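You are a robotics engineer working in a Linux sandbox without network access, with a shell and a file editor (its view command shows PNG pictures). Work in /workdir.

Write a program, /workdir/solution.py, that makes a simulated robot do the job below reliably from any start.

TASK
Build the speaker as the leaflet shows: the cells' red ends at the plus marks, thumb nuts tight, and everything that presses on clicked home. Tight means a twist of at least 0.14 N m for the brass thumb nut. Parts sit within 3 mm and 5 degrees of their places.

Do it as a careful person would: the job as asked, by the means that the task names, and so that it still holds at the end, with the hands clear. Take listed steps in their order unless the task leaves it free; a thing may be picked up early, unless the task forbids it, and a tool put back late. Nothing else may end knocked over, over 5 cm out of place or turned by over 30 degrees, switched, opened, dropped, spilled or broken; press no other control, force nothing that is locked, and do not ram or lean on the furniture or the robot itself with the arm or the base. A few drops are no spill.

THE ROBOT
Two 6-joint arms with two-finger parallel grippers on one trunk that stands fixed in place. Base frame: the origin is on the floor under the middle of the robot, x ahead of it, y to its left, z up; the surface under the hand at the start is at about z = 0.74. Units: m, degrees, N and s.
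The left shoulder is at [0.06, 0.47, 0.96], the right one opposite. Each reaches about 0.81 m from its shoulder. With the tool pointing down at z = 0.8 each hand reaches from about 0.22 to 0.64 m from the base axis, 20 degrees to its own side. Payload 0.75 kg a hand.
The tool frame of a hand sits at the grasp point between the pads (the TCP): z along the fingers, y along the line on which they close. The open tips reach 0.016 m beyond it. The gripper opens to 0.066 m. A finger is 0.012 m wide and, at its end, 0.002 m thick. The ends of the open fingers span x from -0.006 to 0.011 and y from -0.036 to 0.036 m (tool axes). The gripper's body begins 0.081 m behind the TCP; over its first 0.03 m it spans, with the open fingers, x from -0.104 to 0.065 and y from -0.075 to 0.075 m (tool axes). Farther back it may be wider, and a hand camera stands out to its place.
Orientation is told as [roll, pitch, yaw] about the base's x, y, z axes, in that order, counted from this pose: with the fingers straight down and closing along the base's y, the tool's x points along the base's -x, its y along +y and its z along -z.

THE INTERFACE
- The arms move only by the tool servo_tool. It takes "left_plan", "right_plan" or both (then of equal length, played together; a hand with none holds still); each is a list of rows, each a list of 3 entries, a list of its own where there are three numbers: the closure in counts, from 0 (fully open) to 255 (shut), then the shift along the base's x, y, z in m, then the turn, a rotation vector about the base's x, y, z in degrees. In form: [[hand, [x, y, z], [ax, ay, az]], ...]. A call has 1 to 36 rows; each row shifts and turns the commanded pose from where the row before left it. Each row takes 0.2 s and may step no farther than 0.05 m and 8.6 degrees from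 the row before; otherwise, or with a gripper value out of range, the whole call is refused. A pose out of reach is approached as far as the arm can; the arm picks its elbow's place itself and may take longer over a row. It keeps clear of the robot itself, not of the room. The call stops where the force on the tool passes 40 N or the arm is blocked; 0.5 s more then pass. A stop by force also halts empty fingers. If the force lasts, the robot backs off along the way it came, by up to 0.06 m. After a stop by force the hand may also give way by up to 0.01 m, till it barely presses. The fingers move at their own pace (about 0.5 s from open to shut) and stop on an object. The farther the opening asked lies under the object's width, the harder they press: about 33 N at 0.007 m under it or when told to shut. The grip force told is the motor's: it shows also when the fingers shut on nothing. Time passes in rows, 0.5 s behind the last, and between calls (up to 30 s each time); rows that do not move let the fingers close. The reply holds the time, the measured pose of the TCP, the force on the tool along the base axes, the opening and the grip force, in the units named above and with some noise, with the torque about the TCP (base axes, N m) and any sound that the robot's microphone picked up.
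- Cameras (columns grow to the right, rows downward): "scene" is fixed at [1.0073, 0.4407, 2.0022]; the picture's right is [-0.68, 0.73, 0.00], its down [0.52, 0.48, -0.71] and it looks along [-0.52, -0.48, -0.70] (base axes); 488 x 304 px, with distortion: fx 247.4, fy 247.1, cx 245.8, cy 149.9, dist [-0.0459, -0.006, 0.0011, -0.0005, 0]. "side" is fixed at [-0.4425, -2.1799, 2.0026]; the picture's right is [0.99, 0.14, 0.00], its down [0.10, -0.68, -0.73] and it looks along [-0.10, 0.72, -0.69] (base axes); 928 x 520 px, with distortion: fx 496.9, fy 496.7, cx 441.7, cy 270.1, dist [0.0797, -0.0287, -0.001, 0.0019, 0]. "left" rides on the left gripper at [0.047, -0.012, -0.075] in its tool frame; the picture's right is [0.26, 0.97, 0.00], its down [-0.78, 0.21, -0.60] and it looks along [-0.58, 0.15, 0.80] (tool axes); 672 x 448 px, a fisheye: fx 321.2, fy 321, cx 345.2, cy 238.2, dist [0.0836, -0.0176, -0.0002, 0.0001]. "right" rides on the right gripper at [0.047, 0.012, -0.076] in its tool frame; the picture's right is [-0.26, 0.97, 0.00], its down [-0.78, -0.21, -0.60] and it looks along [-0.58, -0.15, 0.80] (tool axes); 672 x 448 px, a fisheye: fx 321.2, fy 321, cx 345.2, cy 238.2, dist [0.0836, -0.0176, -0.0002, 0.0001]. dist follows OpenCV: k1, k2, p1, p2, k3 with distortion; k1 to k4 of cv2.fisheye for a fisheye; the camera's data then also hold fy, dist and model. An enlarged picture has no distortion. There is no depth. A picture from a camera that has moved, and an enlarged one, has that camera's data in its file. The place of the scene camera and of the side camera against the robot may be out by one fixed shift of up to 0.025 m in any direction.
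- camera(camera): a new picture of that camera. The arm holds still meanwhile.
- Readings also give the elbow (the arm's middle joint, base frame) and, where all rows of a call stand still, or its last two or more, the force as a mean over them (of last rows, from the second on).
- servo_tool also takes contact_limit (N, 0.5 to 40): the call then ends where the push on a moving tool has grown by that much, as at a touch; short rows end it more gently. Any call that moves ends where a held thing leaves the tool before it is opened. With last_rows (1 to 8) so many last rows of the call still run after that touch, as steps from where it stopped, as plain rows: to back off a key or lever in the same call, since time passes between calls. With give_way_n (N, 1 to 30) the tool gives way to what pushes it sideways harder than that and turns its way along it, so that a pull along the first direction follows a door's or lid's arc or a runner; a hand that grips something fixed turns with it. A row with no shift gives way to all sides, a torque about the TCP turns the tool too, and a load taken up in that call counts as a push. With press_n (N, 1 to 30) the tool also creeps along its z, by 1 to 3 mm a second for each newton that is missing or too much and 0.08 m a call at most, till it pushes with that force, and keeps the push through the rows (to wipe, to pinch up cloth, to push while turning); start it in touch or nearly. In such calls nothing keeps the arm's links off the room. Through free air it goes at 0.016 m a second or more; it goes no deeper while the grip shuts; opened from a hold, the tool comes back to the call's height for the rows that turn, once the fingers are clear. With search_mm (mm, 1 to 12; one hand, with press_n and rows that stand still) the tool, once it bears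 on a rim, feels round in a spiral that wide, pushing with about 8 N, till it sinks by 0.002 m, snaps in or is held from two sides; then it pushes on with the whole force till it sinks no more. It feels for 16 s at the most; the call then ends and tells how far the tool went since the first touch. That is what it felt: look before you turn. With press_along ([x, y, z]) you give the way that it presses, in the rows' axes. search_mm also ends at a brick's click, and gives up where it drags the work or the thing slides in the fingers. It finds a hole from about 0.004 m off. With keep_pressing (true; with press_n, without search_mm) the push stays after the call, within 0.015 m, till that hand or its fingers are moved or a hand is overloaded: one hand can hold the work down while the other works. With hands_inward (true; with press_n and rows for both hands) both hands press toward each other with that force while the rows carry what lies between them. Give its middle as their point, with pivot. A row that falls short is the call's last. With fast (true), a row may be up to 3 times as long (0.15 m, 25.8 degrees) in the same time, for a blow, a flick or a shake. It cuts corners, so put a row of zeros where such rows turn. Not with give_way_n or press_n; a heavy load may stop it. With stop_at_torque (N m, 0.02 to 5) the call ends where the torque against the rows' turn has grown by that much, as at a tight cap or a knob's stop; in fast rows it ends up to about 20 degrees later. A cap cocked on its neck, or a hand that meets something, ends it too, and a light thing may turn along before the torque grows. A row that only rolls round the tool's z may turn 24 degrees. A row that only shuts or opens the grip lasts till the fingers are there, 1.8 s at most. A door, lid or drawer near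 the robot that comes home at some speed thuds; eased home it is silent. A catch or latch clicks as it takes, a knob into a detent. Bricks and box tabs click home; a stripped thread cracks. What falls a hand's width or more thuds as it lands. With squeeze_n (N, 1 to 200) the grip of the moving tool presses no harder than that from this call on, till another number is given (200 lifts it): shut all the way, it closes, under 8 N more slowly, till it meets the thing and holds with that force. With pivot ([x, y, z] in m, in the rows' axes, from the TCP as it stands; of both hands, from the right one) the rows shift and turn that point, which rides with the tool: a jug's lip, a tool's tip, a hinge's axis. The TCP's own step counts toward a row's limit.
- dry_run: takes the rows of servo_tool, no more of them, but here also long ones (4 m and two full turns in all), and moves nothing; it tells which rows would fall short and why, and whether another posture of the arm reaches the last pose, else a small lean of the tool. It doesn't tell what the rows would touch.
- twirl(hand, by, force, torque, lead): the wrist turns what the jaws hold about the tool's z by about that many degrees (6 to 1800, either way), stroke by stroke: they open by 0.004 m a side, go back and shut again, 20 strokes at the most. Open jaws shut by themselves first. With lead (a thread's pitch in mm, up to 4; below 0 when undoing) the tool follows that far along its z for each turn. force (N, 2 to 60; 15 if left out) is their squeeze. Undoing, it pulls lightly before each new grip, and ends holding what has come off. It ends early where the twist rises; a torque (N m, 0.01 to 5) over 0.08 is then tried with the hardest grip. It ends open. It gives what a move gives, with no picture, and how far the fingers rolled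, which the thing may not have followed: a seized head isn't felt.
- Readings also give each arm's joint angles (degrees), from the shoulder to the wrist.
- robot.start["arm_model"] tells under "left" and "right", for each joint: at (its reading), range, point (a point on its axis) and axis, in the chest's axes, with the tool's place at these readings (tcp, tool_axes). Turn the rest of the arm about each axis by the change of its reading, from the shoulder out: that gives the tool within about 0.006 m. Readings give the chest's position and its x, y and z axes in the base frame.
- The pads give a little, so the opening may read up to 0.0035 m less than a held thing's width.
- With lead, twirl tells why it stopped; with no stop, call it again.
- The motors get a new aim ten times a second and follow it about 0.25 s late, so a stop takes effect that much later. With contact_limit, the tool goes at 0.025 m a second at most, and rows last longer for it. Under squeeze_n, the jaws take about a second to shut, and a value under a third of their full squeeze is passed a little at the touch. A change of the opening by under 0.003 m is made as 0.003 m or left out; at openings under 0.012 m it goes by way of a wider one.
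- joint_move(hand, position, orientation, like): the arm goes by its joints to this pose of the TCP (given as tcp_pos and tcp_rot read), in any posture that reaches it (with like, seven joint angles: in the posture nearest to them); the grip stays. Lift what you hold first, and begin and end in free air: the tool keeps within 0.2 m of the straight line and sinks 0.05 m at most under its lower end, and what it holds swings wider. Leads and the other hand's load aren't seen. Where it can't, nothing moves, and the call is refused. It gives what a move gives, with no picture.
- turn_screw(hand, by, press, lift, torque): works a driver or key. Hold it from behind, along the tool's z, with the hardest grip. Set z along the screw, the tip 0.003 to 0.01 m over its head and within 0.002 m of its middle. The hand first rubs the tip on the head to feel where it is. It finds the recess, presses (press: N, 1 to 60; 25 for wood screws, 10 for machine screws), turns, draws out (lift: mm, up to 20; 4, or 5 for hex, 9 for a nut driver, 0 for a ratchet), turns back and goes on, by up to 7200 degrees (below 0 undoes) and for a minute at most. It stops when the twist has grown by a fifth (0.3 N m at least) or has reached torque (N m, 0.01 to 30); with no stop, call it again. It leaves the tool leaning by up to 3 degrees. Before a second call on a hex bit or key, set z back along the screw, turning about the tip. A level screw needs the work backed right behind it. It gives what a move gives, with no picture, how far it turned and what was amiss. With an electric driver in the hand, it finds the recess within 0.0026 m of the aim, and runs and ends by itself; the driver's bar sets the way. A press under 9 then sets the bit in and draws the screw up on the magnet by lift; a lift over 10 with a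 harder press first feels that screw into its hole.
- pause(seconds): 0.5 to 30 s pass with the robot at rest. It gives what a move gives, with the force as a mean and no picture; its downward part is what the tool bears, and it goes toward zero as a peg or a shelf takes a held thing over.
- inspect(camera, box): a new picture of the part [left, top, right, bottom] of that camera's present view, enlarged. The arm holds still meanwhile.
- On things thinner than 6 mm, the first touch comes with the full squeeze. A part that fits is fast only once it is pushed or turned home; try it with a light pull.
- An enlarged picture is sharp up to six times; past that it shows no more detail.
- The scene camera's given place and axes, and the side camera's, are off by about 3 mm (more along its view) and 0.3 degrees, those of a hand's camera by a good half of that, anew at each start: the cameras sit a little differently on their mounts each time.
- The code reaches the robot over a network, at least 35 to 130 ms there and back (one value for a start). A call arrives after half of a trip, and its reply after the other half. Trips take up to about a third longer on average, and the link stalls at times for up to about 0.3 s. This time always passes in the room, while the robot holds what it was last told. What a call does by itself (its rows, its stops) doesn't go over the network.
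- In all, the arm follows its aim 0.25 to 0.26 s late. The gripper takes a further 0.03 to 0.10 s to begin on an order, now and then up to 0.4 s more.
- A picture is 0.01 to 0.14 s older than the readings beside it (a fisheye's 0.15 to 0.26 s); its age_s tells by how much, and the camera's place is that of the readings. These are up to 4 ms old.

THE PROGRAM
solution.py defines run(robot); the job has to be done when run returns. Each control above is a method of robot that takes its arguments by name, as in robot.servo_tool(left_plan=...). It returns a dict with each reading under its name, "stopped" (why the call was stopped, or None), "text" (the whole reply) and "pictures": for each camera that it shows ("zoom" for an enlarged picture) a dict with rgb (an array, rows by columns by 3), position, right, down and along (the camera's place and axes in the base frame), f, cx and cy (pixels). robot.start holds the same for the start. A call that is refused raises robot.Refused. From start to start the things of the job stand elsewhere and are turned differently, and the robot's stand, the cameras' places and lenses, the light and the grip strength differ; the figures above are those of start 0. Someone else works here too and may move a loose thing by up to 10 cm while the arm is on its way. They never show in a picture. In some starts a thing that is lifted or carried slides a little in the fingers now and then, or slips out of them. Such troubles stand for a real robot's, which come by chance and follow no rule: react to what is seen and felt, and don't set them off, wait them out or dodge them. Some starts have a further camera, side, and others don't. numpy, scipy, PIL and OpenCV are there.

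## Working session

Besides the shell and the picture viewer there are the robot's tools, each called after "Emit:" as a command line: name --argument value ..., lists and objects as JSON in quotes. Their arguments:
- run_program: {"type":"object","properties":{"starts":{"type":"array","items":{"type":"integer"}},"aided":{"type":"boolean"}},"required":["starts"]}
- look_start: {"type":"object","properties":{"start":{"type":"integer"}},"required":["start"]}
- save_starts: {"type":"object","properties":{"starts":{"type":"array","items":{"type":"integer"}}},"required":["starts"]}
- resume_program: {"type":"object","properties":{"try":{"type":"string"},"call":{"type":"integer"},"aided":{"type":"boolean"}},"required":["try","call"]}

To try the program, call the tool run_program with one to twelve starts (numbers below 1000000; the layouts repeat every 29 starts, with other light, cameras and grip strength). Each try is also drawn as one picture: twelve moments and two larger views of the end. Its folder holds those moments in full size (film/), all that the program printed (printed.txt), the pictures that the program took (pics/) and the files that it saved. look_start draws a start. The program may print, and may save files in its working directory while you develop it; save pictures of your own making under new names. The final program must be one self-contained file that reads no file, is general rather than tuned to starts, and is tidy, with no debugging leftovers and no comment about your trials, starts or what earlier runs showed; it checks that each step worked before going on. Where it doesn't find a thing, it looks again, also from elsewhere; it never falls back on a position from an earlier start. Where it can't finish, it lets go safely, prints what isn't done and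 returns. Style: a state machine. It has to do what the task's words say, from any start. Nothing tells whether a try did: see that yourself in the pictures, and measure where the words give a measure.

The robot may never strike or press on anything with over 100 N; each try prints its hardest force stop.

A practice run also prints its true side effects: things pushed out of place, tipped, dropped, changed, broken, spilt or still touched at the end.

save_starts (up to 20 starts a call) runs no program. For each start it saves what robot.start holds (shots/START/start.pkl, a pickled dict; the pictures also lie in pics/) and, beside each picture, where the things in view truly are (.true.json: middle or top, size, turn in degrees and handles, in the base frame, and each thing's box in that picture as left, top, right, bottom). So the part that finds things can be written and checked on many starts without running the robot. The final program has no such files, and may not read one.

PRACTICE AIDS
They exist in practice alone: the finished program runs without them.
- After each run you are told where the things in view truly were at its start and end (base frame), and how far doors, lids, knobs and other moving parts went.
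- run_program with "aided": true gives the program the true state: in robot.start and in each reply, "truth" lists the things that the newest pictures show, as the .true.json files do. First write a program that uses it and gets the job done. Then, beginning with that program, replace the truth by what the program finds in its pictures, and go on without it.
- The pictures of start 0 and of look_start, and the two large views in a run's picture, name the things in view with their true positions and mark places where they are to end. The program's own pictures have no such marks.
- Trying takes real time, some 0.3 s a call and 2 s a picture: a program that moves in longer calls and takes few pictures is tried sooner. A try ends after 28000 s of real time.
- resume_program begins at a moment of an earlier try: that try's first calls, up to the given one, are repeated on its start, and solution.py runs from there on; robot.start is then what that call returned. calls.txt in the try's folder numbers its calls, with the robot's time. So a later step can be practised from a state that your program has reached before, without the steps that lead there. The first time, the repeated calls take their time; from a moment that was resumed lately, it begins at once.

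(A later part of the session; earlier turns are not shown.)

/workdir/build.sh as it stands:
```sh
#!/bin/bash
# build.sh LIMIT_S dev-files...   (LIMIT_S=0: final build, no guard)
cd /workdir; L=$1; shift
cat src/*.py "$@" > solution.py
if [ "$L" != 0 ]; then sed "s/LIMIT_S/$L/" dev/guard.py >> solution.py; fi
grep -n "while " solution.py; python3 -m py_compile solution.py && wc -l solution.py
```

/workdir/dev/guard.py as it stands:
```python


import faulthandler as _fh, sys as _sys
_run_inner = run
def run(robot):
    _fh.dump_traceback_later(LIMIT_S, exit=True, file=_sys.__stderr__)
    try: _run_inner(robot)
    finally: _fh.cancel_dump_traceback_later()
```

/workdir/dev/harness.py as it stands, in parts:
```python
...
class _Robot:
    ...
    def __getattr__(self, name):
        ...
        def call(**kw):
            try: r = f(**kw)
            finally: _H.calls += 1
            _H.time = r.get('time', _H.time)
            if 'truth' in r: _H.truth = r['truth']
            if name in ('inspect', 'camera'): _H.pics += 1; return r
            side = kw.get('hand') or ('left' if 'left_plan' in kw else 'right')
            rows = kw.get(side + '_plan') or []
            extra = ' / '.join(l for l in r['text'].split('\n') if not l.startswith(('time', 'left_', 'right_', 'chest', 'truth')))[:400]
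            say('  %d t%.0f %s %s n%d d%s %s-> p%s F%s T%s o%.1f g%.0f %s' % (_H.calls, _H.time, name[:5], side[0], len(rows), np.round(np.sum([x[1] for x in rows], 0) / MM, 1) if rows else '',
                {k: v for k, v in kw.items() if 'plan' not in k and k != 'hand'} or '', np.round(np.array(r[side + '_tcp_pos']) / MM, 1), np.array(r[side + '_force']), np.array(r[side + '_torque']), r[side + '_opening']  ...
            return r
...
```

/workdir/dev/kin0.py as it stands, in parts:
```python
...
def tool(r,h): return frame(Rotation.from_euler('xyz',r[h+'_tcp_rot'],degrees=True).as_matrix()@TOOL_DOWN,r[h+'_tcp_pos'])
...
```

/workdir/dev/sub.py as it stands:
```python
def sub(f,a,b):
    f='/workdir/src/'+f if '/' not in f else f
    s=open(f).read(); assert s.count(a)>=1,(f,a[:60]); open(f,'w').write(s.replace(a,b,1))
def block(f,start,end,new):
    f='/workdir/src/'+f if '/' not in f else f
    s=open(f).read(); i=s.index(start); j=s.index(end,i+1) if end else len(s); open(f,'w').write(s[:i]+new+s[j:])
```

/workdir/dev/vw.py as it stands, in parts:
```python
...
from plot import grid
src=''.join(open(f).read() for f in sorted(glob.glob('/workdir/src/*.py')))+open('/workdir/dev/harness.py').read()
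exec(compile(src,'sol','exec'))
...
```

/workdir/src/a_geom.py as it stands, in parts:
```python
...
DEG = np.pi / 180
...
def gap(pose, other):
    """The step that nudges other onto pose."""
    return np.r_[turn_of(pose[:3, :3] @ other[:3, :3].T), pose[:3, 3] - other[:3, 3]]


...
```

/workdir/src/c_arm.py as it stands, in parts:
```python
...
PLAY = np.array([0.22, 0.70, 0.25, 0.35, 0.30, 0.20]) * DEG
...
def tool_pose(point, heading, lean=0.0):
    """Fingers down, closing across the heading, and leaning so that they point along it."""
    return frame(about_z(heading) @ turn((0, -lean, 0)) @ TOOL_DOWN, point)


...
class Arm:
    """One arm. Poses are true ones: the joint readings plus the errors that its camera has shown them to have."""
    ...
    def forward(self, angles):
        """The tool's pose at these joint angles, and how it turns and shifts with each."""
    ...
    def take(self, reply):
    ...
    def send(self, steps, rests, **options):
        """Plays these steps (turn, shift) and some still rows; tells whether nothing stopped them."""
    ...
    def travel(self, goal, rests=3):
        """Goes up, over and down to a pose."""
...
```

Emit:
run_program --starts '[3,8,19,25]' --aided true

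```text
start 3: the program ran to its end; ended at 334 s after 238 calls; force stops 2, the hardest at 40 N; side effects: kit panel is still touched; picture: runs/018_start3/film.png
truly, at the start (base frame, m): speaker shell middle [0.445, 0.05, 0.77], turned 173.0 degrees; amplifier board middle [0.43, 0.394, 0.766], turned -81.0 degrees; speaker front panel middle [0.56, 0.309, 0.76], turned -92.0 degrees; speaker driver middle [0.586, -0.271, 0.763], turned -94.0 degrees; speaker driver middle [0.578, -0.391, 0.763], turned -94.0 degrees; lithium cell middle [0.479, 0.244, 0.753], turned -92.0 degrees; lithium cell middle [0.431, 0.246, 0.753], turned -92.0 degrees; brass thumb nut middle [0.376, 0.403, 0.75], turned 88.0 degrees; brass thumb nut middle [0.373, 0.345, 0.75], turned 88.0 degrees; brass thumb nut middle [0.371, 0.287, 0.75], turned 88.0 degrees; brass thumb nut middle [0.369, 0.229, 0.75], turned 88.0 degrees; round grille middle [0.501, -0.266, 0.752], turned 86.0 degrees; tweeter middle [0.405, -0.157, 0.75], turned -7.0 degrees; round grille middle [0.493, -0.385, 0.752], turned 86.0 degrees; tweeter middle [0.425, -0.391, 0.755], turned 86.0 degrees; volume knob middle [0.43, -0.321, 0.753], turned 86.0 degrees
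truly, at the end (base frame, m): speaker shell middle [0.328, -0.004, 0.77], turned -92.0 degrees; amplifier board middle [0.329, -0.003, 0.784], turned -92.0 degrees; speaker front panel middle [0.233, 0.037, 1.046], turned -178.0 degrees; speaker driver middle [0.586, -0.271, 0.763], turned -94.0 degrees; speaker driver middle [0.578, -0.391, 0.763], turned -94.0 degrees; lithium cell middle [0.311, -0.004, 0.759], turned -92.0 degrees; lithium cell middle [0.346, -0.005, 0.759], turned -92.0 degrees; brass thumb nut middle [0.376, 0.405, 0.75], turned 88.0 degrees; brass thumb nut middle [0.374, 0.347, 0.75], turned 88.0 degrees; brass thumb nut middle [0.372, 0.289, 0.75], turned 88.0 degrees; brass thumb nut middle [0.37, 0.231, 0.75], turned 88.0 degrees; round grille middle [0.501, -0.266, 0.752], turned 86.0 degrees; tweeter middle [0.405, -0.157, 0.75], turned -7.0 degrees; round grille middle [0.493, -0.385, 0.752], turned 86.0 degrees; tweeter middle [0.425, -0.391, 0.755], turned 86.0 degrees; volume knob middle [0.43, -0.321, 0.753], turned 86.0 degrees
place: the shell does not show clearly
Not done: front panel, thumb nut, thumb nut, thumb nut, thumb nut, driver, driver, grille, grille, tweeter, tweeter, volume knob, green cap, white cap, orange cap
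calls 238 pics 47 sim 334 real 410

start 8: the program ran to its end; ended at 377 s after 285 calls; force stops 1, the hardest at 40 N; side effects: speaker tray l is still touched; picture: runs/018_start8/film.png
truly, at the start (base frame, m): speaker shell middle [0.474, 0.01, 0.77], turned 2.0 degrees; amplifier board middle [0.376, 0.381, 0.768], turned -15.0 degrees; speaker front panel middle [0.607, 0.341, 0.76], turned -81.0 degrees; speaker driver middle [0.646, -0.207, 0.763], turned -89.0 degrees; speaker driver middle [0.648, -0.327, 0.763], turned -89.0 degrees; lithium cell middle [0.54, 0.262, 0.753], turned -81.0 degrees; lithium cell middle [0.493, 0.255, 0.753], turned -81.0 degrees; brass thumb nut middle [0.417, 0.341, 0.75], turned 97.0 degrees; brass thumb nut middle [0.426, 0.284, 0.75], turned 99.0 degrees; brass thumb nut middle [0.434, 0.227, 0.75], turned 99.0 degrees; round grille middle [0.561, -0.208, 0.752], turned 91.0 degrees; tweeter middle [0.411, -0.147, 0.755], turned 151.0 degrees; round grille middle [0.563, -0.328, 0.752], turned 91.0 degrees; tweeter middle [0.496, -0.339, 0.755], turned 91.0 degrees; volume knob middle [0.495, -0.269, 0.753], turned 91.0 degrees; green button cap middle [0.443, -0.325, 0.751], turned 91.0 degrees
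truly, at the end (base frame, m): speaker shell middle [0.407, 0.009, 0.77], turned -89.0 degrees; amplifier board middle [0.377, 0.381, 0.767], turned -15.0 degrees; speaker front panel middle [0.61, 0.342, 0.76], turned -80.0 degrees; speaker driver middle [0.646, -0.207, 0.763], turned -89.0 degrees; speaker driver middle [0.648, -0.327, 0.763], turned -89.0 degrees; lithium cell middle [0.542, 0.262, 0.753], turned -81.0 degrees; lithium cell middle [0.425, 0.01, 0.759], turned -89.0 degrees; brass thumb nut middle [0.418, 0.341, 0.75], turned 97.0 degrees; brass thumb nut middle [0.427, 0.284, 0.75], turned 99.0 degrees; brass thumb nut middle [0.435, 0.227, 0.75], turned 99.0 degrees; round grille middle [0.561, -0.208, 0.752], turned 91.0 degrees; tweeter middle [0.411, -0.147, 0.755], turned 151.0 degrees; round grille middle [0.563, -0.328, 0.752], turned 91.0 degrees; tweeter middle [0.496, -0.339, 0.755], turned 91.0 degrees; volume knob middle [0.495, -0.269, 0.753], turned 91.0 degrees; green button cap middle [0.443, -0.325, 0.751], turned 91.0 degrees
pick: the fingers came down on something
Not done: cell, amplifier board, front panel, thumb nut, thumb nut, thumb nut, thumb nut, driver, driver, grille, grille, tweeter, tweeter, volume knob, green cap, white cap, orange cap
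calls 285 pics 45 sim 377 real 422

start 19: the program ran to its end; ended at 331 s after 242 calls; force stops 1, the hardest at 41 N; side effects: kit panel is still touched; picture: runs/018_start19/film.png
truly, at the start (base frame, m): speaker shell middle [0.473, -0.011, 0.77], turned -86.0 degrees; amplifier board middle [0.305, 0.396, 0.77], turned -48.0 degrees; speaker front panel middle [0.499, 0.328, 0.76], turned -84.0 degrees; speaker driver middle [0.542, -0.258, 0.763], turned -89.0 degrees; speaker driver middle [0.543, -0.378, 0.763], turned -89.0 degrees; lithium cell middle [0.429, 0.251, 0.753], turned -84.0 degrees; lithium cell middle [0.381, 0.246, 0.753], turned -84.0 degrees; brass thumb nut middle [0.309, 0.336, 0.75], turned 96.0 degrees; brass thumb nut middle [0.315, 0.278, 0.75], turned 96.0 degrees; brass thumb nut middle [0.321, 0.221, 0.75], turned 96.0 degrees; round grille middle [0.457, -0.259, 0.752], turned 91.0 degrees; tweeter middle [0.399, -0.224, 0.755], turned 97.0 degrees; round grille middle [0.458, -0.379, 0.752], turned 91.0 degrees; tweeter middle [0.391, -0.39, 0.755], turned 91.0 degrees; volume knob middle [0.391, -0.32, 0.753], turned 91.0 degrees; green button cap middle [0.338, -0.376, 0.751], turned 91.0 degrees
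truly, at the end (base frame, m): speaker shell middle [0.287, -0.003, 0.77], turned -90.0 degrees; amplifier board middle [0.287, -0.002, 0.784], turned -90.0 degrees; speaker front panel middle [0.187, -0.011, 1.043], turned -169.0 degrees; speaker driver middle [0.542, -0.258, 0.763], turned -89.0 degrees; speaker driver middle [0.543, -0.378, 0.763], turned -89.0 degrees; lithium cell middle [0.27, -0.003, 0.759], turned -91.0 degrees; lithium cell middle [0.305, -0.003, 0.76], turned -91.0 degrees; brass thumb nut middle [0.308, 0.337, 0.75], turned 96.0 degrees; brass thumb nut middle [0.314, 0.279, 0.75], turned 96.0 degrees; brass thumb nut middle [0.321, 0.222, 0.75], turned 96.0 degrees; round grille middle [0.457, -0.259, 0.752], turned 91.0 degrees; tweeter middle [0.399, -0.224, 0.755], turned 97.0 degrees; round grille middle [0.458, -0.379, 0.752], turned 91.0 degrees; tweeter middle [0.391, -0.39, 0.755], turned 91.0 degrees; volume knob middle [0.391, -0.32, 0.753], turned 91.0 degrees; green button cap middle [0.338, -0.376, 0.751], turned 91.0 degrees
place: the shell does not show clearly
Not done: front panel, thumb nut, thumb nut, thumb nut, thumb nut, driver, driver, grille, grille, tweeter, tweeter, volume knob, green cap, white cap, orange cap
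calls 242 pics 46 sim 331 real 425

start 25: the program ran to its end; ended at 320 s after 219 calls; force stops 1, the hardest at 40 N; side effects: kit panel is still touched; picture: runs/018_start25/film.png
truly, at the start (base frame, m): speaker shell middle [0.41, -0.098, 0.77], turned -29.0 degrees; amplifier board middle [0.34, 0.355, 0.765], turned 73.0 degrees; speaker front panel middle [0.5, 0.187, 0.76], turned -101.0 degrees; speaker driver middle [0.53, -0.323, 0.763], turned -91.0 degrees; speaker driver middle [0.528, -0.443, 0.763], turned -91.0 degrees; lithium cell middle [0.41, 0.135, 0.753], turned -101.0 degrees; lithium cell middle [0.363, 0.144, 0.753], turned -101.0 degrees; brass thumb nut middle [0.332, 0.308, 0.75], turned 79.0 degrees; brass thumb nut middle [0.321, 0.251, 0.75], turned 79.0 degrees; brass thumb nut middle [0.309, 0.194, 0.75], turned 79.0 degrees; brass thumb nut middle [0.298, 0.138, 0.75], turned 79.0 degrees; round grille middle [0.445, -0.321, 0.752], turned 89.0 degrees; tweeter middle [0.334, -0.264, 0.755], turned -172.0 degrees; round grille middle [0.443, -0.441, 0.752], turned 89.0 degrees; tweeter middle [0.375, -0.449, 0.755], turned 89.0 degrees; volume knob middle [0.377, -0.379, 0.753], turned 89.0 degrees
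truly, at the end (base frame, m): speaker shell middle [0.289, -0.065, 0.77], turned -89.0 degrees; amplifier board middle [0.288, -0.065, 0.784], turned -88.0 degrees; speaker front panel middle [0.186, -0.066, 1.042], turned -156.0 degrees; speaker driver middle [0.53, -0.323, 0.763], turned -91.0 degrees; speaker driver middle [0.528, -0.443, 0.763], turned -91.0 degrees; lithium cell middle [0.271, -0.066, 0.759], turned -89.0 degrees; lithium cell middle [0.306, -0.065, 0.759], turned -88.0 degrees; brass thumb nut middle [0.331, 0.309, 0.75], turned 79.0 degrees; brass thumb nut middle [0.32, 0.252, 0.75], turned 79.0 degrees; brass thumb nut middle [0.309, 0.195, 0.75], turned 79.0 degrees; brass thumb nut middle [0.298, 0.138, 0.75], turned 79.0 degrees; round grille middle [0.445, -0.321, 0.752], turned 89.0 degrees; tweeter middle [0.334, -0.264, 0.755], turned -172.0 degrees; round grille middle [0.443, -0.441, 0.752], turned 89.0 degrees; tweeter middle [0.375, -0.449, 0.755], turned 89.0 degrees; volume knob middle [0.377, -0.379, 0.753], turned 89.0 degrees
place: the shell does not show clearly
Not done: front panel, thumb nut, thumb nut, thumb nut, thumb nut, driver, driver, grille, grille, tweeter, tweeter, volume knob, green cap, white cap, orange cap
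calls 219 pics 45 sim 320 real 393
```

```bash
cd /workdir; awk '/STATE choose/{f=1} f' runs/018_start19/log.txt | cut -c1-260 | head -75
```

```text
STATE choose call 79 step -1 None right t130 real151
  80 t134 servo r n16 d[  32.3 -436.9   26.3] -> p[ 345.2 -430.2  994.3] F[7.4 1.3 0.5] T[-0.1  -0.2  -0.03] o19.6 g0 right joints allow a turn about the tool's z of: [160.0, -180.0]
 plan left lean 0 spot None
STATE pick call 80 step 0 cell left t134 real154
  81 t136 servo l n4 d[0. 0. 0.] -> p[344.5 440.3 995.2] F[-5.1  0.  -2.7] T[ 0.04 -0.24 -0.05] o30.0 g0 left joints allow a turn about the tool's z of: [180.0, -160.0]
  82 t139 servo l n11 d[  41.2 -208.3 -126.1] -> p[383.2 235.1 867.2] F[-7.7  5.6  0.4] T[ 0.07  0.02 -0.04] o30.0 g0 left joints allow a turn about the tool's z of: [120.0, -220.0]
  83 t140 servo l n5 d[ -0.8   5.5 -64.4] -> p[385.  238.3 805.9] F[ 0.8 -1.1  4.2] T[0.07 0.23 0.05] o30.0 g0 left joints allow a turn about the tool's z of: [130.0, -220.0]
 view 28 left call 84 (390.4 233.8 808.5 | -0.0 0.3 -93.9)
   pin cell s0.81 a0.81 sh1.00 t1.00 (388.4 243.2 754.2 | -0.0 0.1 -84.1) d[-0.11 -0.01  0.15 -0.75 -0.54  1.34]
  85 t142 servo l n3 d[ -1.9   8.1 -25.4] -> p[382.9 245.9 780.6] F[ 0.8 -1.6  3.8] T[ 0.18  0.14 -0.04] o30.0 g0 left joints allow a turn about the tool's z of: [120.0, -220.0]
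  86 t143 servo l n2 d[-0.8 -1.  -6.2] -> p[383.  245.6 774.3] F[ 0.8 -1.4  3. ] T[0.1  0.19 0.03] o30.0 g0 left joints allow a turn about the tool's z of: [120.0, -220.0]
  87 t144 servo l n2 d[ 0.4  1.4 -6.2] -> p[382.6 246.2 768.2] F[ 0.3 -1.1  4.1] T[ 0.16  0.17 -0.09] o30.0 g0 left joints allow a turn about the tool's z of: [120.0, -220.0]
  88 t145 servo l n2 d[ 1.7 -2.9 -4. ] -> p[383.3 245.2 763.8] F[-1.5  2.3  4. ] T[0.09 0.22 0.05] o30.0 g0 left joints allow a turn about the tool's z of: [120.0, -220.0]
  89 t146 servo l n2 d[-1.5  2.9 -0.9] -> p[381.9 246.8 762.6] F[-3.   3.3  2.6] T[-0.11 -0.13  0.01] o30.0 g0 left joints allow a turn about the tool's z of: [120.0, -220.0]
  90 t146 servo l n2 d[ 1.6 -2.8  0.9] -> p[382.8 246.6 762.5] F[-1.5  1.5  2.7] T[0.07 0.24 0.09] o30.0 g0 left joints allow a turn about the tool's z of: [120.0, -220.0]
  91 t148 servo l n4 d[0. 0. 0.] -> p[382.7 245.8 762.2] F[-1.9  0.3  3. ] T[ 0.09  0.15 -0.05] o17.2 g33 left joints allow a turn about the tool's z of: [120.0, -220.0]
  92 t150 servo l n6 d[ 3.1 -0.9 54.6] -> p[381.  247.2 806.1] F[ 0.3 -0.8 -8.2] T[-0.21 -0.1   0.05] o17.2 g33 left joints allow a turn about the tool's z of: [120.0, -220.0]
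STATE place call 92 step 0 cell left t150 real170
  93 t152 servo l n10 d[ -77.3 -260.5   59. ] -> p[308.6 -15.5 871.9] F[-5.9 12.9 -0.7] T[-0.18  0.03  0.  ] o17.2 g33 left joints allow a turn about the tool's z of: [150.0, -200.0]
  94 t154 servo l n5 d[ -1.5   0.7 -61.8] -> p[307.5 -17.3 814. ] F[0.1 0.6 2.7] T[ 0.25 -0.03 -0.05] o17.2 g33 left joints allow a turn about the tool's z of: [150.0, -200.0]
 view 29 left call 95 (308.8 -21.6 812.7 | 0.5 0.1 119.3)
   pin cell s0.64 a0.64 sh0.69 t0.78 (309.6 -21.5 804.1 | -0.2 -4.4 -89.0) d[ 4.54 -0.    1.02  0.57 -3.07  2.51]
   pin shell s0.45 a0.51 sh0.27 t1.00 (290.6 -8.4 740.5 | 0.1 0.2 -91.2) d[-0.2   0.05 -0.64  0.16  0.59  0.54]
  96 t156 servo l n5 d[  1.6  10.7 -13.6] -> p[306.6  -3.2 786.3] F[  7.1 -15.7  -3.5] T[ 0.21 -0.03 -0.05] o17.2 g33 left joints allow a turn about the tool's z of: [140.0, -200.0]
 view 30 left call 97 (308.1 -7.5 785.8 | -0.0 -4.4 -88.3)
   pin cell s0.64 a0.74 sh0.68 t0.56 (308.8 -8.7 777.0 | 0.2 -1.1 -91.1) d[ 1.21 -0.03  0.21  0.01 -0.65 -0.2 ]
   pin shell s0.65 a0.77 sh0.25 t1.00 (291.1 -8.6 744.6 | -0.0 0.5 -91.2) d[-0.25 -0.07  0.02  0.53 -0.18  4.05]
  98 t158 servo l n2 d[-0.2  0.  -0.4] -> p[306.1  -3.3 785.7] F[  5.4 -12.8  -3.6] T[ 0.24  0.06 -0.1 ] o17.2 g33 left joints allow a turn about the tool's z of: [140.0, -200.0]
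  99 t158 servo l n2 d[ 2.   2.9 -0.2] -> p[306.2  -2.3 785.7] F[  7.1 -13.6  -5.1] T[0.08 0.15 0.01] o17.2 g33 left joints allow a turn about the tool's z of: [140.0, -200.0]
  100 t159 servo l n2 d[ -1.5   2.7 -10.8] -> p[305.9  -0.8 785.6] F[-1.8  1.8  1.8] T[-0.12 -0.05  0.05] o17.2 g33 left joints allow a turn about the tool's z of: [140.0, -200.0]
  101 t160 servo l n2 d[ 0.  -3.7  0.1] -> p[309.1  -2.3 785.8] F[ 1.4 -0.7  1.6] T[ 0.21  0.06 -0.06] o17.2 g33 left joints allow a turn about the tool's z of: [140.0, -200.0]
  102 t161 servo l n2 d[-2.2  1.9  4.9] -> p[307.5  -0.5 784.9] F[ 4.8 -9.9 -3.8] T[-0.26 -0.03  0.04] o17.2 g33 left joints allow a turn about the tool's z of: [140.0, -200.0]
  103 t162 servo l n2 d[ 2.1 -1.7 -4.8] -> p[308.4  -0.4 784.7] F[-1.8  2.3  1.3] T[ 0.25 -0.03 -0.04] o17.2 g33 left joints allow a turn about the tool's z of: [140.0, -200.0]
  104 t163 servo l n2 d[-3.3 -0.8 -0.4] -> p[307.    0.  785.1] F[-4.6 10.4  0.8] T[-0.23 -0.03  0.05] o17.2 g33 left joints allow a turn about the tool's z of: [140.0, -200.0]
  105 t164 servo l n2 d[-0.5 -3.7 -0.1] -> p[306.9  -2.8 785.3] F[-4.8 10.4  2.1] T[ 0.22 -0.01 -0.09] o17.2 g33 left joints allow a turn about the tool's z of: [140.0, -200.0]
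  106 t165 servo l n2 d[ 1.5  3.3 -4.9] -> p[307.   -4.  782.1] F[-0.8  3.6  1.9] T[ 0.09 -0.08 -0.05] o17.2 g33 left joints allow a turn about the tool's z of: [140.0, -200.0]
  107 t166 servo l n2 d[ 0.7  2.7 -3.6] -> p[307.1  -3.5 780.7] F[ 1.3 -1.9  5.5] T[0.02 0.14 0.02] o17.2 g33 left joints allow a turn about the tool's z of: [140.0, -200.0]
  108 t167 servo l n2 d[-1.   0.7 -3. ] -> p[307.1  -3.3 779.1] F[ 1.7 -5.1  5.7] T[0.   0.15 0.01] o17.2 g33 left joints allow a turn about the tool's z of: [140.0, -200.0]
  109 t168 servo l n2 d[ 0.   0.2 -1.1] -> p[306.5  -1.7 777.2] F[-2.6  4.4  4. ] T[-0.1   0.05  0.07] o17.2 g33 left joints allow a turn about the tool's z of: [140.0, -200.0]
  110 t169 servo l n2 d[ 0.8 -2.3 -2.8] -> p[306.4  -1.9 776.7] F[-7.8 13.7 10.1] T[-0.11 -0.16  0.07] o17.2 g33 left joints allow a turn about the tool's z of: [140.0, -200.0]
  111 t170 servo l n2 d[-0.2  0.9 -3.8] -> p[306.3  -1.8 776. ] F[-9.7 15.7 14.5] T[-0.15 -0.16  0.13] o17.2 g33 left joints allow a turn about the tool's z of: [140.0, -200.0]
  112 t171 servo l n2 d[-0.9  1.9 -4.8] -> p[306.3  -1.9 775.9] F[-4.   6.9 19.8] T[0.3  0.06 0.11] o17.2 g33 left joints allow a turn about the tool's z of: [140.0, -200.0]
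  113 t172 servo l n2 d[ 0.4  0.  -3. ] -> p[306.3  -2.5 773. ] F[-5.7 11.4 19.6] T[ 0.01 -0.07  0.14] o17.2 g33 left joints allow a turn about the tool's z of: [140.0, -200.0]
  114 t173 servo l n2 d[ 0.9  0.2 -2.1] -> p[306.3  -2.6 772.9] F[-9.8 16.  21.4] T[-0.16 -0.11  0.16] o17.2 g33 left joints allow a turn about the tool's z of: [140.0, -200.0]
  115 t174 servo l n2 d[-0.5  1.5 -5.1] -> p[306.3  -3.3 771.6] F[-7.1  9.4 25. ] T[0.28 0.09 0.12] o17.2 g33 left joints allow a turn about the tool's z of: [140.0, -200.0]
  116 t175 servo l n2 d[ 0.4  1.2 -1.3] -> p[306.1  -4.  766.1] F[-2.8  1.7 18.5] T[0.06 0.13 0.24] o15.1 g33 left joints allow a turn about the tool's z of: [140.0, -200.0]
STATE press call 116 step 0 cell left t175 real209
  117 t176 servo l n10 d[0. 0. 0.] {'press_n': 30, 'press_along': [0, 0, -1]}-> p[306.1  -3.8 765.7] F[-1.6  3.3  0.5] T[-0.28 -0.13  0.03] o15.1 g33 left joints allow a turn about the tool's z of: [140.0, -200.0] / stops so far: 1, the hardest at 41 N / stopp
  118 t179 servo l n4 d[0. 0. 0.] -> p[306.2  -2.8 765.9] F[-4.1  5.3 -0.6] T[-0.14 -0.12 -0.06] o25.1 g0 left joints allow a turn about the tool's z of: [140.0, -200.0] / stops so far: 1, the hardest at 41 N
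  119 t180 servo l n4 d[ 2.  -1.5 52.8] -> p[307.6  -1.7 804.9] F[ 1.2 -1.6 -6.9] T[-0.2  -0.04  0.06] o25.1 g0 left joints allow a turn about the tool's z of: [140.0, -200.0] / stops so far: 1, the hardest at 41 N
STATE check call 119 step 0 cell left t180 real217
  120 t182 servo l n8 d[16.3 -1.  67.6] -> p[324.4  -8.8 876.7] F[  7.7 -12.4  -3. ] T[0.14 0.2  0.07] o25.1 g0 left joints allow a turn about the tool's z of: [170.0, -170.0] / stops so far: 1, the hardest at 41 N
  121 t184 servo l n5 d[ -4.4   4.9 -35.3] -> p[320.9  -6.2 858. ] F[ 0.3 -1.   4.5] T[ 0.24  0.03 -0.01] o25.1 g0 left joints allow a turn about the tool's z of: [170.0, -170.0] / stops so far: 1, the hardest at 41 N
 view 31 left call 122 (321.4 -10.1 857.8 | 9.2 -17.6 -62.0)
STATE choose call 122 step 0 cell left t184 real220
 plan left lean 0 spot None
STATE pick call 122 step 1 cell left t184 real220
  123 t186 servo l n4 d[0. 0. 0.] -> p[321.4  -5.6 857.2] F[-0.9  1.5  3.7] T[ 0.16 -0.07 -0.09] o30.1 g0 left joints allow a turn about the tool's z of: [170.0, -170.0] / stops so far: 1, the hardest at 41 N
  124 t188 servo l n10 d[120.2 251.   27.8] -> p[437.3 246.9 875.9] F[-1.7  1.1 -3.6] T[-0.16 -0.16  0.05] o30.1 g0 left joints allow a turn about the tool's z of: [130.0, -210.0] / stops so far: 1, the hardest at 41 N
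  125 t190 servo l n6 d[  0.7  -3.9 -76.6] -> p[442.7 242.5 809.9] F[ 2.1 -0.4  3.3] T[0.05 0.23 0.04] o30.1 g0 left joints allow a turn about the tool's z of: [130.0, -210.0] / stops so far: 1, the hardest at 41 N
 view 32 left call 126 (448.0 238.9 811.7 | 0.5 -0.1 50.2)
   pin cell s0.85 a0.85 sh0.93 t1.00 (435.3 250.4 754.6 | -0.1 0.6 96.0) d[ -0.68  -0.18 -10.99  -7.41  -0.79   1.46]
  127 t192 servo l n5 d[-9.3 -4.2 10.4] -> p[431.1 240.7 809.4] F[10.3 -5.7 -3.9] T[ 0.18  0.13 -0.07] o30.1 g0 left joints allow a turn about the tool's z of: [120.0, -220.0] / stops so far: 1, the hardest at 41 N
 view 33 left call 128 (436.2 237.4 811.5 | -0.3 -1.2 -122.5)
   pin cell s0.84 a0.84 sh1.00 t1.00 (435.1 250.7 756.0 | -0.1 0.5 95.8) d[ 0.07  0.01 -0.2  -0.22  0.25  1.37]
  129 t193 servo l n4 d[ -2.5  16.5 -36.8] -> p[429.1 252.  785.1] F[ 0.8 -1.   3.7] T[0.04 0.23 0.05] o30.1 g0 left joints allow a turn about the tool's z of: [120.0, -220.0] / stops so far: 1, the hardest at 41 N
  130 t194 servo l n2 d[ 1.9 -2.4  0.7] -> p[428.9 253.5 782.7] F[-7.4  5.1  2.6] T[-0.18 -0.15  0.05] o30.1 g0 left joints allow a turn about the tool's z of: [120.0, -220.0] / stops so far: 1, the hardest at 41 N
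  131 t195 servo l n2 d[ 0.8 -2.1 -0.6] -> p[430.9 252.  782.2] F[-5.9  3.5  2.4] T[ 0.01 -0.12 -0.03] o30.1 g0 left joints allow a turn about the tool's z of: [120.0, -220.0] / stops so far: 1, the hardest at 41 N
  132 t196 servo l n2 d[-2.3  3.3  3.5] -> p[429.2 253.7 781.4] F[ 6.  -3.2 -4.1] T[-0.19 -0.18  0.1 ] o30.1 g0 left joints allow a turn about the tool's z of: [120.0, -220.0] / stops so far: 1, the hardest at 41 N
  133 t197 servo l n2 d[ 3.  -2.4 -3.8] -> p[429.3 251.9 781.6] F[-6.6  2.3  2.6] T[ 0.11 -0.01 -0.07] o30.1 g0 left joints allow a turn about the tool's z of: [120.0, -220.0] / stops so far: 1, the hardest at 41 N
  134 t198 servo l n2 d[-0.7  1.9 -0.2] -> p[429.7 253.6 781.5] F[-6.5  3.9  2.6] T[-0.21 -0.16  0.07] o30.1 g0 left joints allow a turn about the tool's z of: [120.0, -220.0] / stops so far: 1, the hardest at 41 N
  135 t199 servo l n2 d[-2.2 -1.2 -7.9] -> p[429.8 252.  775.2] F[-1.3  1.   3.2] T[ 0.19  0.14 -0.03] o30.1 g0 left joints allow a turn about the tool's z of: [120.0, -220.0] / stops so far: 1, the hardest at 41 N
  136 t200 servo l n2 d[ 0.3  1.5 -6.2] -> p[430.  252.6 770. ] F[-0.1  0.5  2.4] T[0.   0.24 0.08] o30.1 g0 left joints allow a turn about the tool's z of: [120.0, -220.0] / stops so far: 1, the hardest at 41 N
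  137 t201 servo l n2 d[-0.9 -0.8 -4.5] -> p[430.1 250.6 765.8] F[ 1.2 -1.   4.4] T[ 0.18  0.18 -0.08] o30.1 g0 left joints allow a turn about the tool's z of: [120.0, -220.0] / stops so far: 1, the hardest at 41 N
  138 t202 servo l n2 d[1.3 2.2 1.2] -> p[428.3 255.6 764.1] F[-5.8  3.3  2.2] T[-0.06 -0.07  0.06] o30.1 g0 left joints allow a turn about the tool's z of: [120.0, -220.0] / stops so far: 1, the hardest at 41 N
```

```bash
cd /workdir; cat > dev/lg.sh <<'E'
#!/bin/bash
# lg.sh RUN FROM TO  : log between call numbers
awk -v a=$2 -v b=$3 '/^  [0-9]+ t/{c=$1} c>=a && c<=b' /workdir/runs/$1/log.txt | sed -E 's#(left|right) joints allow a turn about the tool.s z of: \[[^]]*\]( / )?##; s#stops so far: [0-9]+, the hardest at [0-9]+ N( / )?##; s/ servo / /; s/ +/ /g; s/\[ /[/g; s/ \]/]/g' | cut -c1-${4:-300}
E
chmod +x dev/lg.sh; cd dev; python3 - <<'E'
from sub import *
sub('/workdir/dev/harness.py',"if not l.startswith(('time', 'left_', 'right_', 'chest', 'truth')))[:400]","if not l.startswith(('time', 'left_', 'right_', 'chest', 'truth', 'stops so far')) and 'joints allow' not in l)[:600]")
E
cd ..; grep -h -E "press_n" runs/018_start*/log.txt | sed -E 's#(left|right) joints allow a turn about the tool.s z of: \[[^]]*\]( / )?##' | cut -c1-520; grep -h -i -c click runs/018_start*/log.txt; dev/lg.sh 018_start19 152 242 | grep -v "^ [0-9]* t.* n[1-9] d.*g\(0\|33\) $" 
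```

```text
  117 t176 servo l n10 d[0. 0. 0.] {'press_n': 30, 'press_along': [0, 0, -1]}-> p[306.1  -3.8 765.7] F[-1.6  3.3  0.5] T[-0.28 -0.13  0.03] o15.1 g33 stops so far: 1, the hardest at 41 N / stopped in row 7 (left hand): the force on the tool passed its limit at 41 N (the readings are from after the stop); the commanded pose is now the measured one
  169 t238 servo l n10 d[0. 0. 0.] {'press_n': 30, 'press_along': [0, 0, -1]}-> p[271.9  -4.7 765.7] F[-6.2 12.4 34.5] T[ 0.54  0.44 -0.1 ] o16.2 g33 stops so far: 1, the hardest at 41 N
  119 t186 servo l n10 d[0. 0. 0.] {'press_n': 30, 'press_along': [0, 0, -1]}-> p[309.9 -65.6 760.5] F[-10.3  20.8  30.3] T[0.4  0.38 0.  ] o16.7 g33 
  157 t233 servo l n10 d[0. 0. 0.] {'press_n': 30, 'press_along': [0, 0, -1]}-> p[273.8 -65.4 760.3] F[ 1.2 -3.4  1.3] T[-0.18 -0.08 -0.03] o16.7 g33 stops so far: 1, the hardest at 40 N / stopped in row 10 (left hand): the force on the tool passed its limit at 40 N (the readings are from after the stop); the commanded pose is now the measured one
  124 t189 servo l n10 d[0. 0. 0.] {'press_n': 30, 'press_along': [0, 0, -1]}-> p[344.6 -15.8 760.2] F[ 3.2 -6.   1.8] T[-0.06 -0.05 -0.02] o15.9 g33 stops so far: 1, the hardest at 40 N / stopped in row 7 (left hand): the force on the tool passed its limit at 40 N (the readings are from after the stop); the commanded pose is now the measured one
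  171 t245 servo l n10 d[0. 0. 0.] {'press_n': 30, 'press_along': [0, 0, -1]}-> p[309.  -11.9 760. ] F[ 0.6 -1.4  2.9] T[-0.07  0.14  0.13] o15.9 g33 heard: snap / stops so far: 2, the hardest at 40 N / stopped in row 8 (left hand): the force on the tool passed its limit at 40 N (the readings are from after the stop); the commanded pose is now the measured one
  262 t351 servo l n10 d[0. 0. 0.] {'press_n': 30, 'press_along': [0, 0, -1]}-> p[429.7  20.5 762.3] F[ 2.1 -3.   0.8] T[-0.18 -0.07  0.04] o16.9 g33 stops so far: 1, the hardest at 40 N / stopped in row 8 (left hand): the force on the tool passed its limit at 40 N (the readings are from after the stop); the commanded pose is now the measured one
0
0
0
0
 160 t226 l n2 d[0. 0.3 -3.] -> p[272.2 -1.4 773.1] F[-2.9 3.5 11.9] T[0.26 0.22 0.05] o17.2 g33 heard: snap / 
 161 t227 l n2 d[-0.4 0.5 -3.1] -> p[272.2 -1.5 772.1] F[-0.4 0.2 16.2] T[0.36 0.06 -0.04] o17.2 g34 
 167 t233 l n2 d[0.5 0.8 -1.1] -> p[272.3 -1.5 772.] F[-3.1 6.5 18.3] T[-0.02 0.1 0.03] o17.2 g34 
STATE press call 168 step 1 cell left t235 real291
 169 t238 l n10 d[0. 0. 0.] {'press_n': 30, 'press_along': [0, 0, -1]}-> p[271.9 -4.7 765.7] F[-6.2 12.4 34.5] T[0.54 0.44 -0.1] o16.2 g33 
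 170 t239 l n4 d[0. 0. 0.] -> p[276.5 -4.9 765.8] F[-6.9 14.9 30.7] T[0.13 0.27 -0.12] o25.7 g2 
STATE check call 171 step 1 cell left t240 real301
 view 36 left call 174 (288.0 -5.4 856.3 | 8.4 -18.1 -64.5)
STATE choose call 174 step 1 cell left t244 real304
 plan left lean 0 spot None
STATE pick call 174 step 2 amplifier board left t244 real304
 176 t249 l n13 d[52.4 386. 25.6] -> p[340.6 383.8 878.3] F[8.8 -1.9 -3.3] T[0.02 -0.24 -0.03] o28.2 g0 
 view 37 left call 178 (345.4 381.5 825.1 | 0.4 0.4 139.5)
 pin amplifier board s0.87 a0.87 sh0.99 t1.00 (314.3 394.8 760.2 | -0.9 0.5 -48.4) d[-0.82 -0.29 -0.24 1.01 -0.42 2.01]
STATE place call 191 step 2 amplifier board left t264 real325
 192 t268 l n15 d[-18.9 -440.4 44.7] -> p[305.1 -31.5 866.2] F[-6.8 12.7 -0.3] T[-0.19 -0.06 0.04] o14.8 g33 
 view 38 left call 194 (309.3 -37.9 833.7 | 0.5 -0.7 -22.9)
 pin amplifier board s0.87 a0.87 sh0.57 t1.00 (293.9 -34.2 813.8 | -0.7 0.6 -91.4) d[-0.32 -0.06 0.17 0.3 -0.91 1.07]
 pin shell s0.56 a0.83 sh0.20 t1.00 (291.4 -4.2 743.9 | -0.0 0.5 -91.0) d[-0. 0.02 -0.11 -0. 1.16 -1.54]
 view 39 left call 197 (305.7 -4.2 812.1 | 0.2 -0.8 -56.0)
 pin amplifier board s0.88 a0.88 sh0.57 t1.00 (290.2 -0.7 792.3 | -0.4 0.6 -90.9) d[-0.01 0.06 0.01 -0.01 0.01 -0.01]
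 pin shell s0.21 a0.69 sh0.09 t1.00 (290.8 -4.7 744.2 | -0.1 0.7 -90.8) d[-0.26 -0.06 0.15 -0.55 -0.44 0.31]
 211 t286 l n2 d[0.3 2. -5.2] -> p[306.2 -2.9 794.3] F[-5.4 6.3 10.4] T[-0.28 -0.03 0.04] o14.8 g33 heard: snap / 
 213 t288 l n2 d[-0.6 1.1 -1.9] -> p[306.2 -2.9 794.] F[-4. 4.7 13.] T[-0.41 0.04 0.1] o14.8 g32 
 215 t290 l n2 d[-0.4 1. -1.8] -> p[306.2 -2.9 794.] F[2.5 -7.5 17.9] T[0.43 0.18 0.02] o14.8 g34 
STATE press call 217 step 2 amplifier board left t293 real370
STATE check call 219 step 2 amplifier board left t296 real375
 220 t299 l n10 d[-4.7 -0.8 46.2] -> p[305.9 0.7 875.6] F[6.7 -12.3 -2.5] T[0.23 0.01 -0.07] o22.8 g0 
 view 40 left call 221 (306.2 -3.3 876.1 | 9.5 -17.6 -59.8)
STATE choose call 221 step 2 amplifier board left t299 real377
 plan left lean 0 spot None
STATE pick call 221 step 3 front panel left t299 real377
 223 t305 l n15 d[231.8 443.4 -11.2] -> p[533.1 440.7 876.1] F[-10. 0.8 0.] T[0. -0.19 0.] o50.8 g0 
 view 41 left call 225 (540.9 440.5 819.1 | 0.4 0.0 -2.1)
 pin front panel s0.96 a0.96 sh0.59 t1.00 (503.6 326.5 758.1 | -0.1 -0.1 -84.2) d[0.07 -0.11 0.05 -0.81 -0.17 0.07]
STATE place call 233 step 3 front panel left t316 real395
 234 t320 l n13 d[-152.8 -327.8 51.9] -> p[337.7 114.9 874.6] F[-5.8 7.7 -1.4] T[-0.1 -0.06 0.01] o37.7 g33 
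 view 42 left call 236 (346.1 106.0 850.3 | 0.7 -0.5 -71.8)
 pin front panel s0.90 a0.90 sh0.40 t1.00 (343.0 -4.6 838.5 | -1.0 0.5 -90.7) d[-0.24 -0.54 -0.14 1.28 -0.12 2.26]
 pin shell s0.33 a0.74 sh0.14 t1.00 (290.7 -4.6 745.6 | 0.2 0.7 -90.9) d[-0.19 0.2 0.05 -0.63 -0.34 1.76]
 237 t324 l n13 d[-42.1 -112.1 115.6] -> p[302.7 1.1 959.1] F[-6.9 13.4 -3.6] T[-0.01 -0.3 0.02] o37.7 g33 
 view 43 left call 238 (303.8 -3.4 958.7 | 0.5 -4.0 -101.2)
 pin shell s0.42 a0.50 sh0.56 t0.54 (291.6 -3.1 744.0 | 0.1 0.4 -90.8) d[0.09 0.1 0.14 0.25 1.12 0.1]
 dis shell s0.16 a0.19 sh0.63 t0.56 (270.2 107.5 742.3 | 0.3 0.8 -106.1) 
 dis shell s0.14 a0.22 sh0.64 t0.33 (278.1 103.5 742.6 | -0.5 -1.1 -115.5) 
 view 44 left call 240 (293.7 10.5 1047.4 | 3.9 -2.5 -20.9)
 pin shell s0.29 a0.44 sh0.69 t0.38 (292.1 -3.2 744.0 | -0.0 0.5 -90.8) d[0. 0.01 0.21 0.8 1.03 0.08]
 dis shell s0.26 a0.30 sh0.87 t0.56 (191.5 64.5 746.6 | -0.1 -0.2 -134.0) 
 dis shell s0.17 a0.20 sh0.85 t0.57 (170.2 42.4 745.5 | -0.2 -0.2 -134.0) 
 241 t331 l n8 d[9.4 -1.1 -7.1] -> p[299.9 16.3 1054.4] F[-7.2 10.9 -6.8] T[-0.03 -0.24 0.06] o37.7 g32 
 view 45 left call 242 (301.2 11.4 1054.2 | -0.6 -5.2 -113.5)
 pin shell s0.29 a0.48 sh0.69 t0.31 (292.0 -3.6 744.8 | -0.0 0.4 -90.7) d[0.07 0.01 0.26 0.67 0.6 0.89]
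 dis shell s0.13 a0.17 sh0.66 t0.45 (177.5 104.1 746.3 | 0.2 0.5 -91.4) 
 dis shell s0.12 a0.18 sh0.57 t0.40 (181.2 117.9 745.6 | -0.0 -0.0 -46.3) 
!! place: the shell does not show clearly
STATE recover call 242 step 3 front panel left t331 real425
!! Not done: front panel, thumb nut, thumb nut, thumb nut, thumb nut, driver, driver, grille, grille, tweeter, tweeter, volume knob, green cap, white cap, orange cap
!! calls 242 pics 46 sim 331 real 425
```

```bash
cd /workdir; timeout 100 python3 dev/vw.py 018_start19 "[29,30,31,36,38,39,40,41,42]" 500 3
```

```text
(no output)
```

View /tmp/a.png

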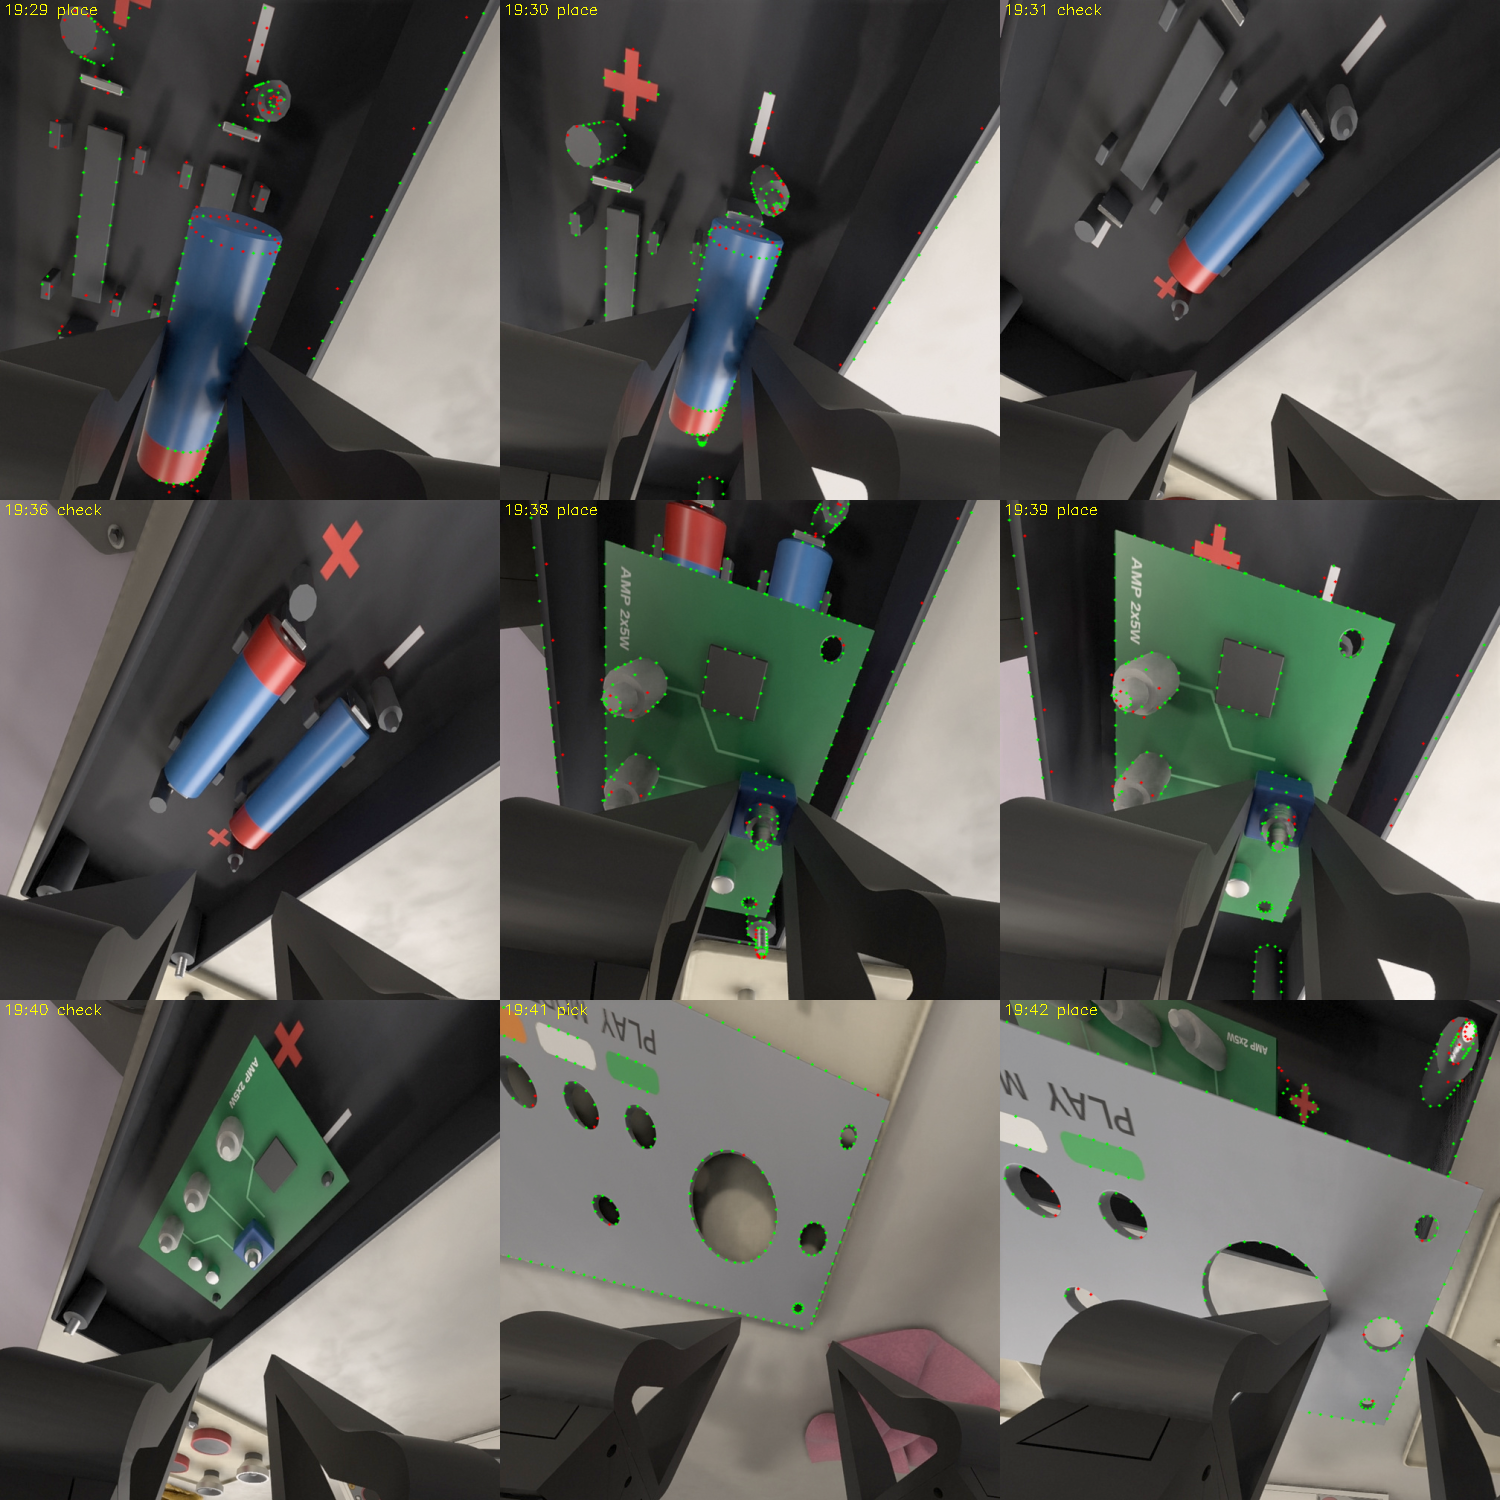

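```bash
cd /workdir
cat > dev/ident.py <<'E'

import pickle
def run(robot):
    A=[Arm(robot,s) for s in('left','right')]; A[0].partner,A[1].partner=A[1],A[0]
    A[0].travel(tool_pose((.36,.08,.9),-60*DEG)); A[1].travel(tool_pose((.42,-.3,.9),30*DEG))
    for a in A: a.send([],3)
    q=[a.joints.copy() for a in A]; log=[]; rng=np.random.default_rng(1)
    def go(d,rests=1):
        P={}
        for k,a in enumerate(A):
            s=gap(a.forward(q[k]+d)[0],a.forward(q[k])[0]); q[k]=q[k]+d
            P[a.side+'_plan']=[[0,s[3:].tolist(),(s[:3]/DEG).tolist()]]+[[0,[0,0,0],[0,0,0]]]*rests
        r=robot.servo_tool(**P)
        for a in A: a.take(r)
        log.append((r['time'],np.array(q),np.array([a.joints for a in A]),np.array([np.r_[r[a.side+'_torque'],r[a.side+'_force']]@a.forward(a.joints)[1] for a in A]),rests))
    sg=np.array([1,1,-1,1,-1,1.])
    for n,s in((10,1),(22,-1),(22,1)):
        for _ in range(n): go(s*sg*PLAY*.2)
    for _ in range(8): go(0*sg,6)
    for _ in range(60): go(rng.choice([-1,1],6)*PLAY*rng.choice([.3,1,2,2.6],6)-.2*(q[0]-log[0][1][0]))
    pickle.dump(log,open('id.pkl','wb'))
E
./build.sh 600 dev/ident.py
```

```text
1673 solution.py
```

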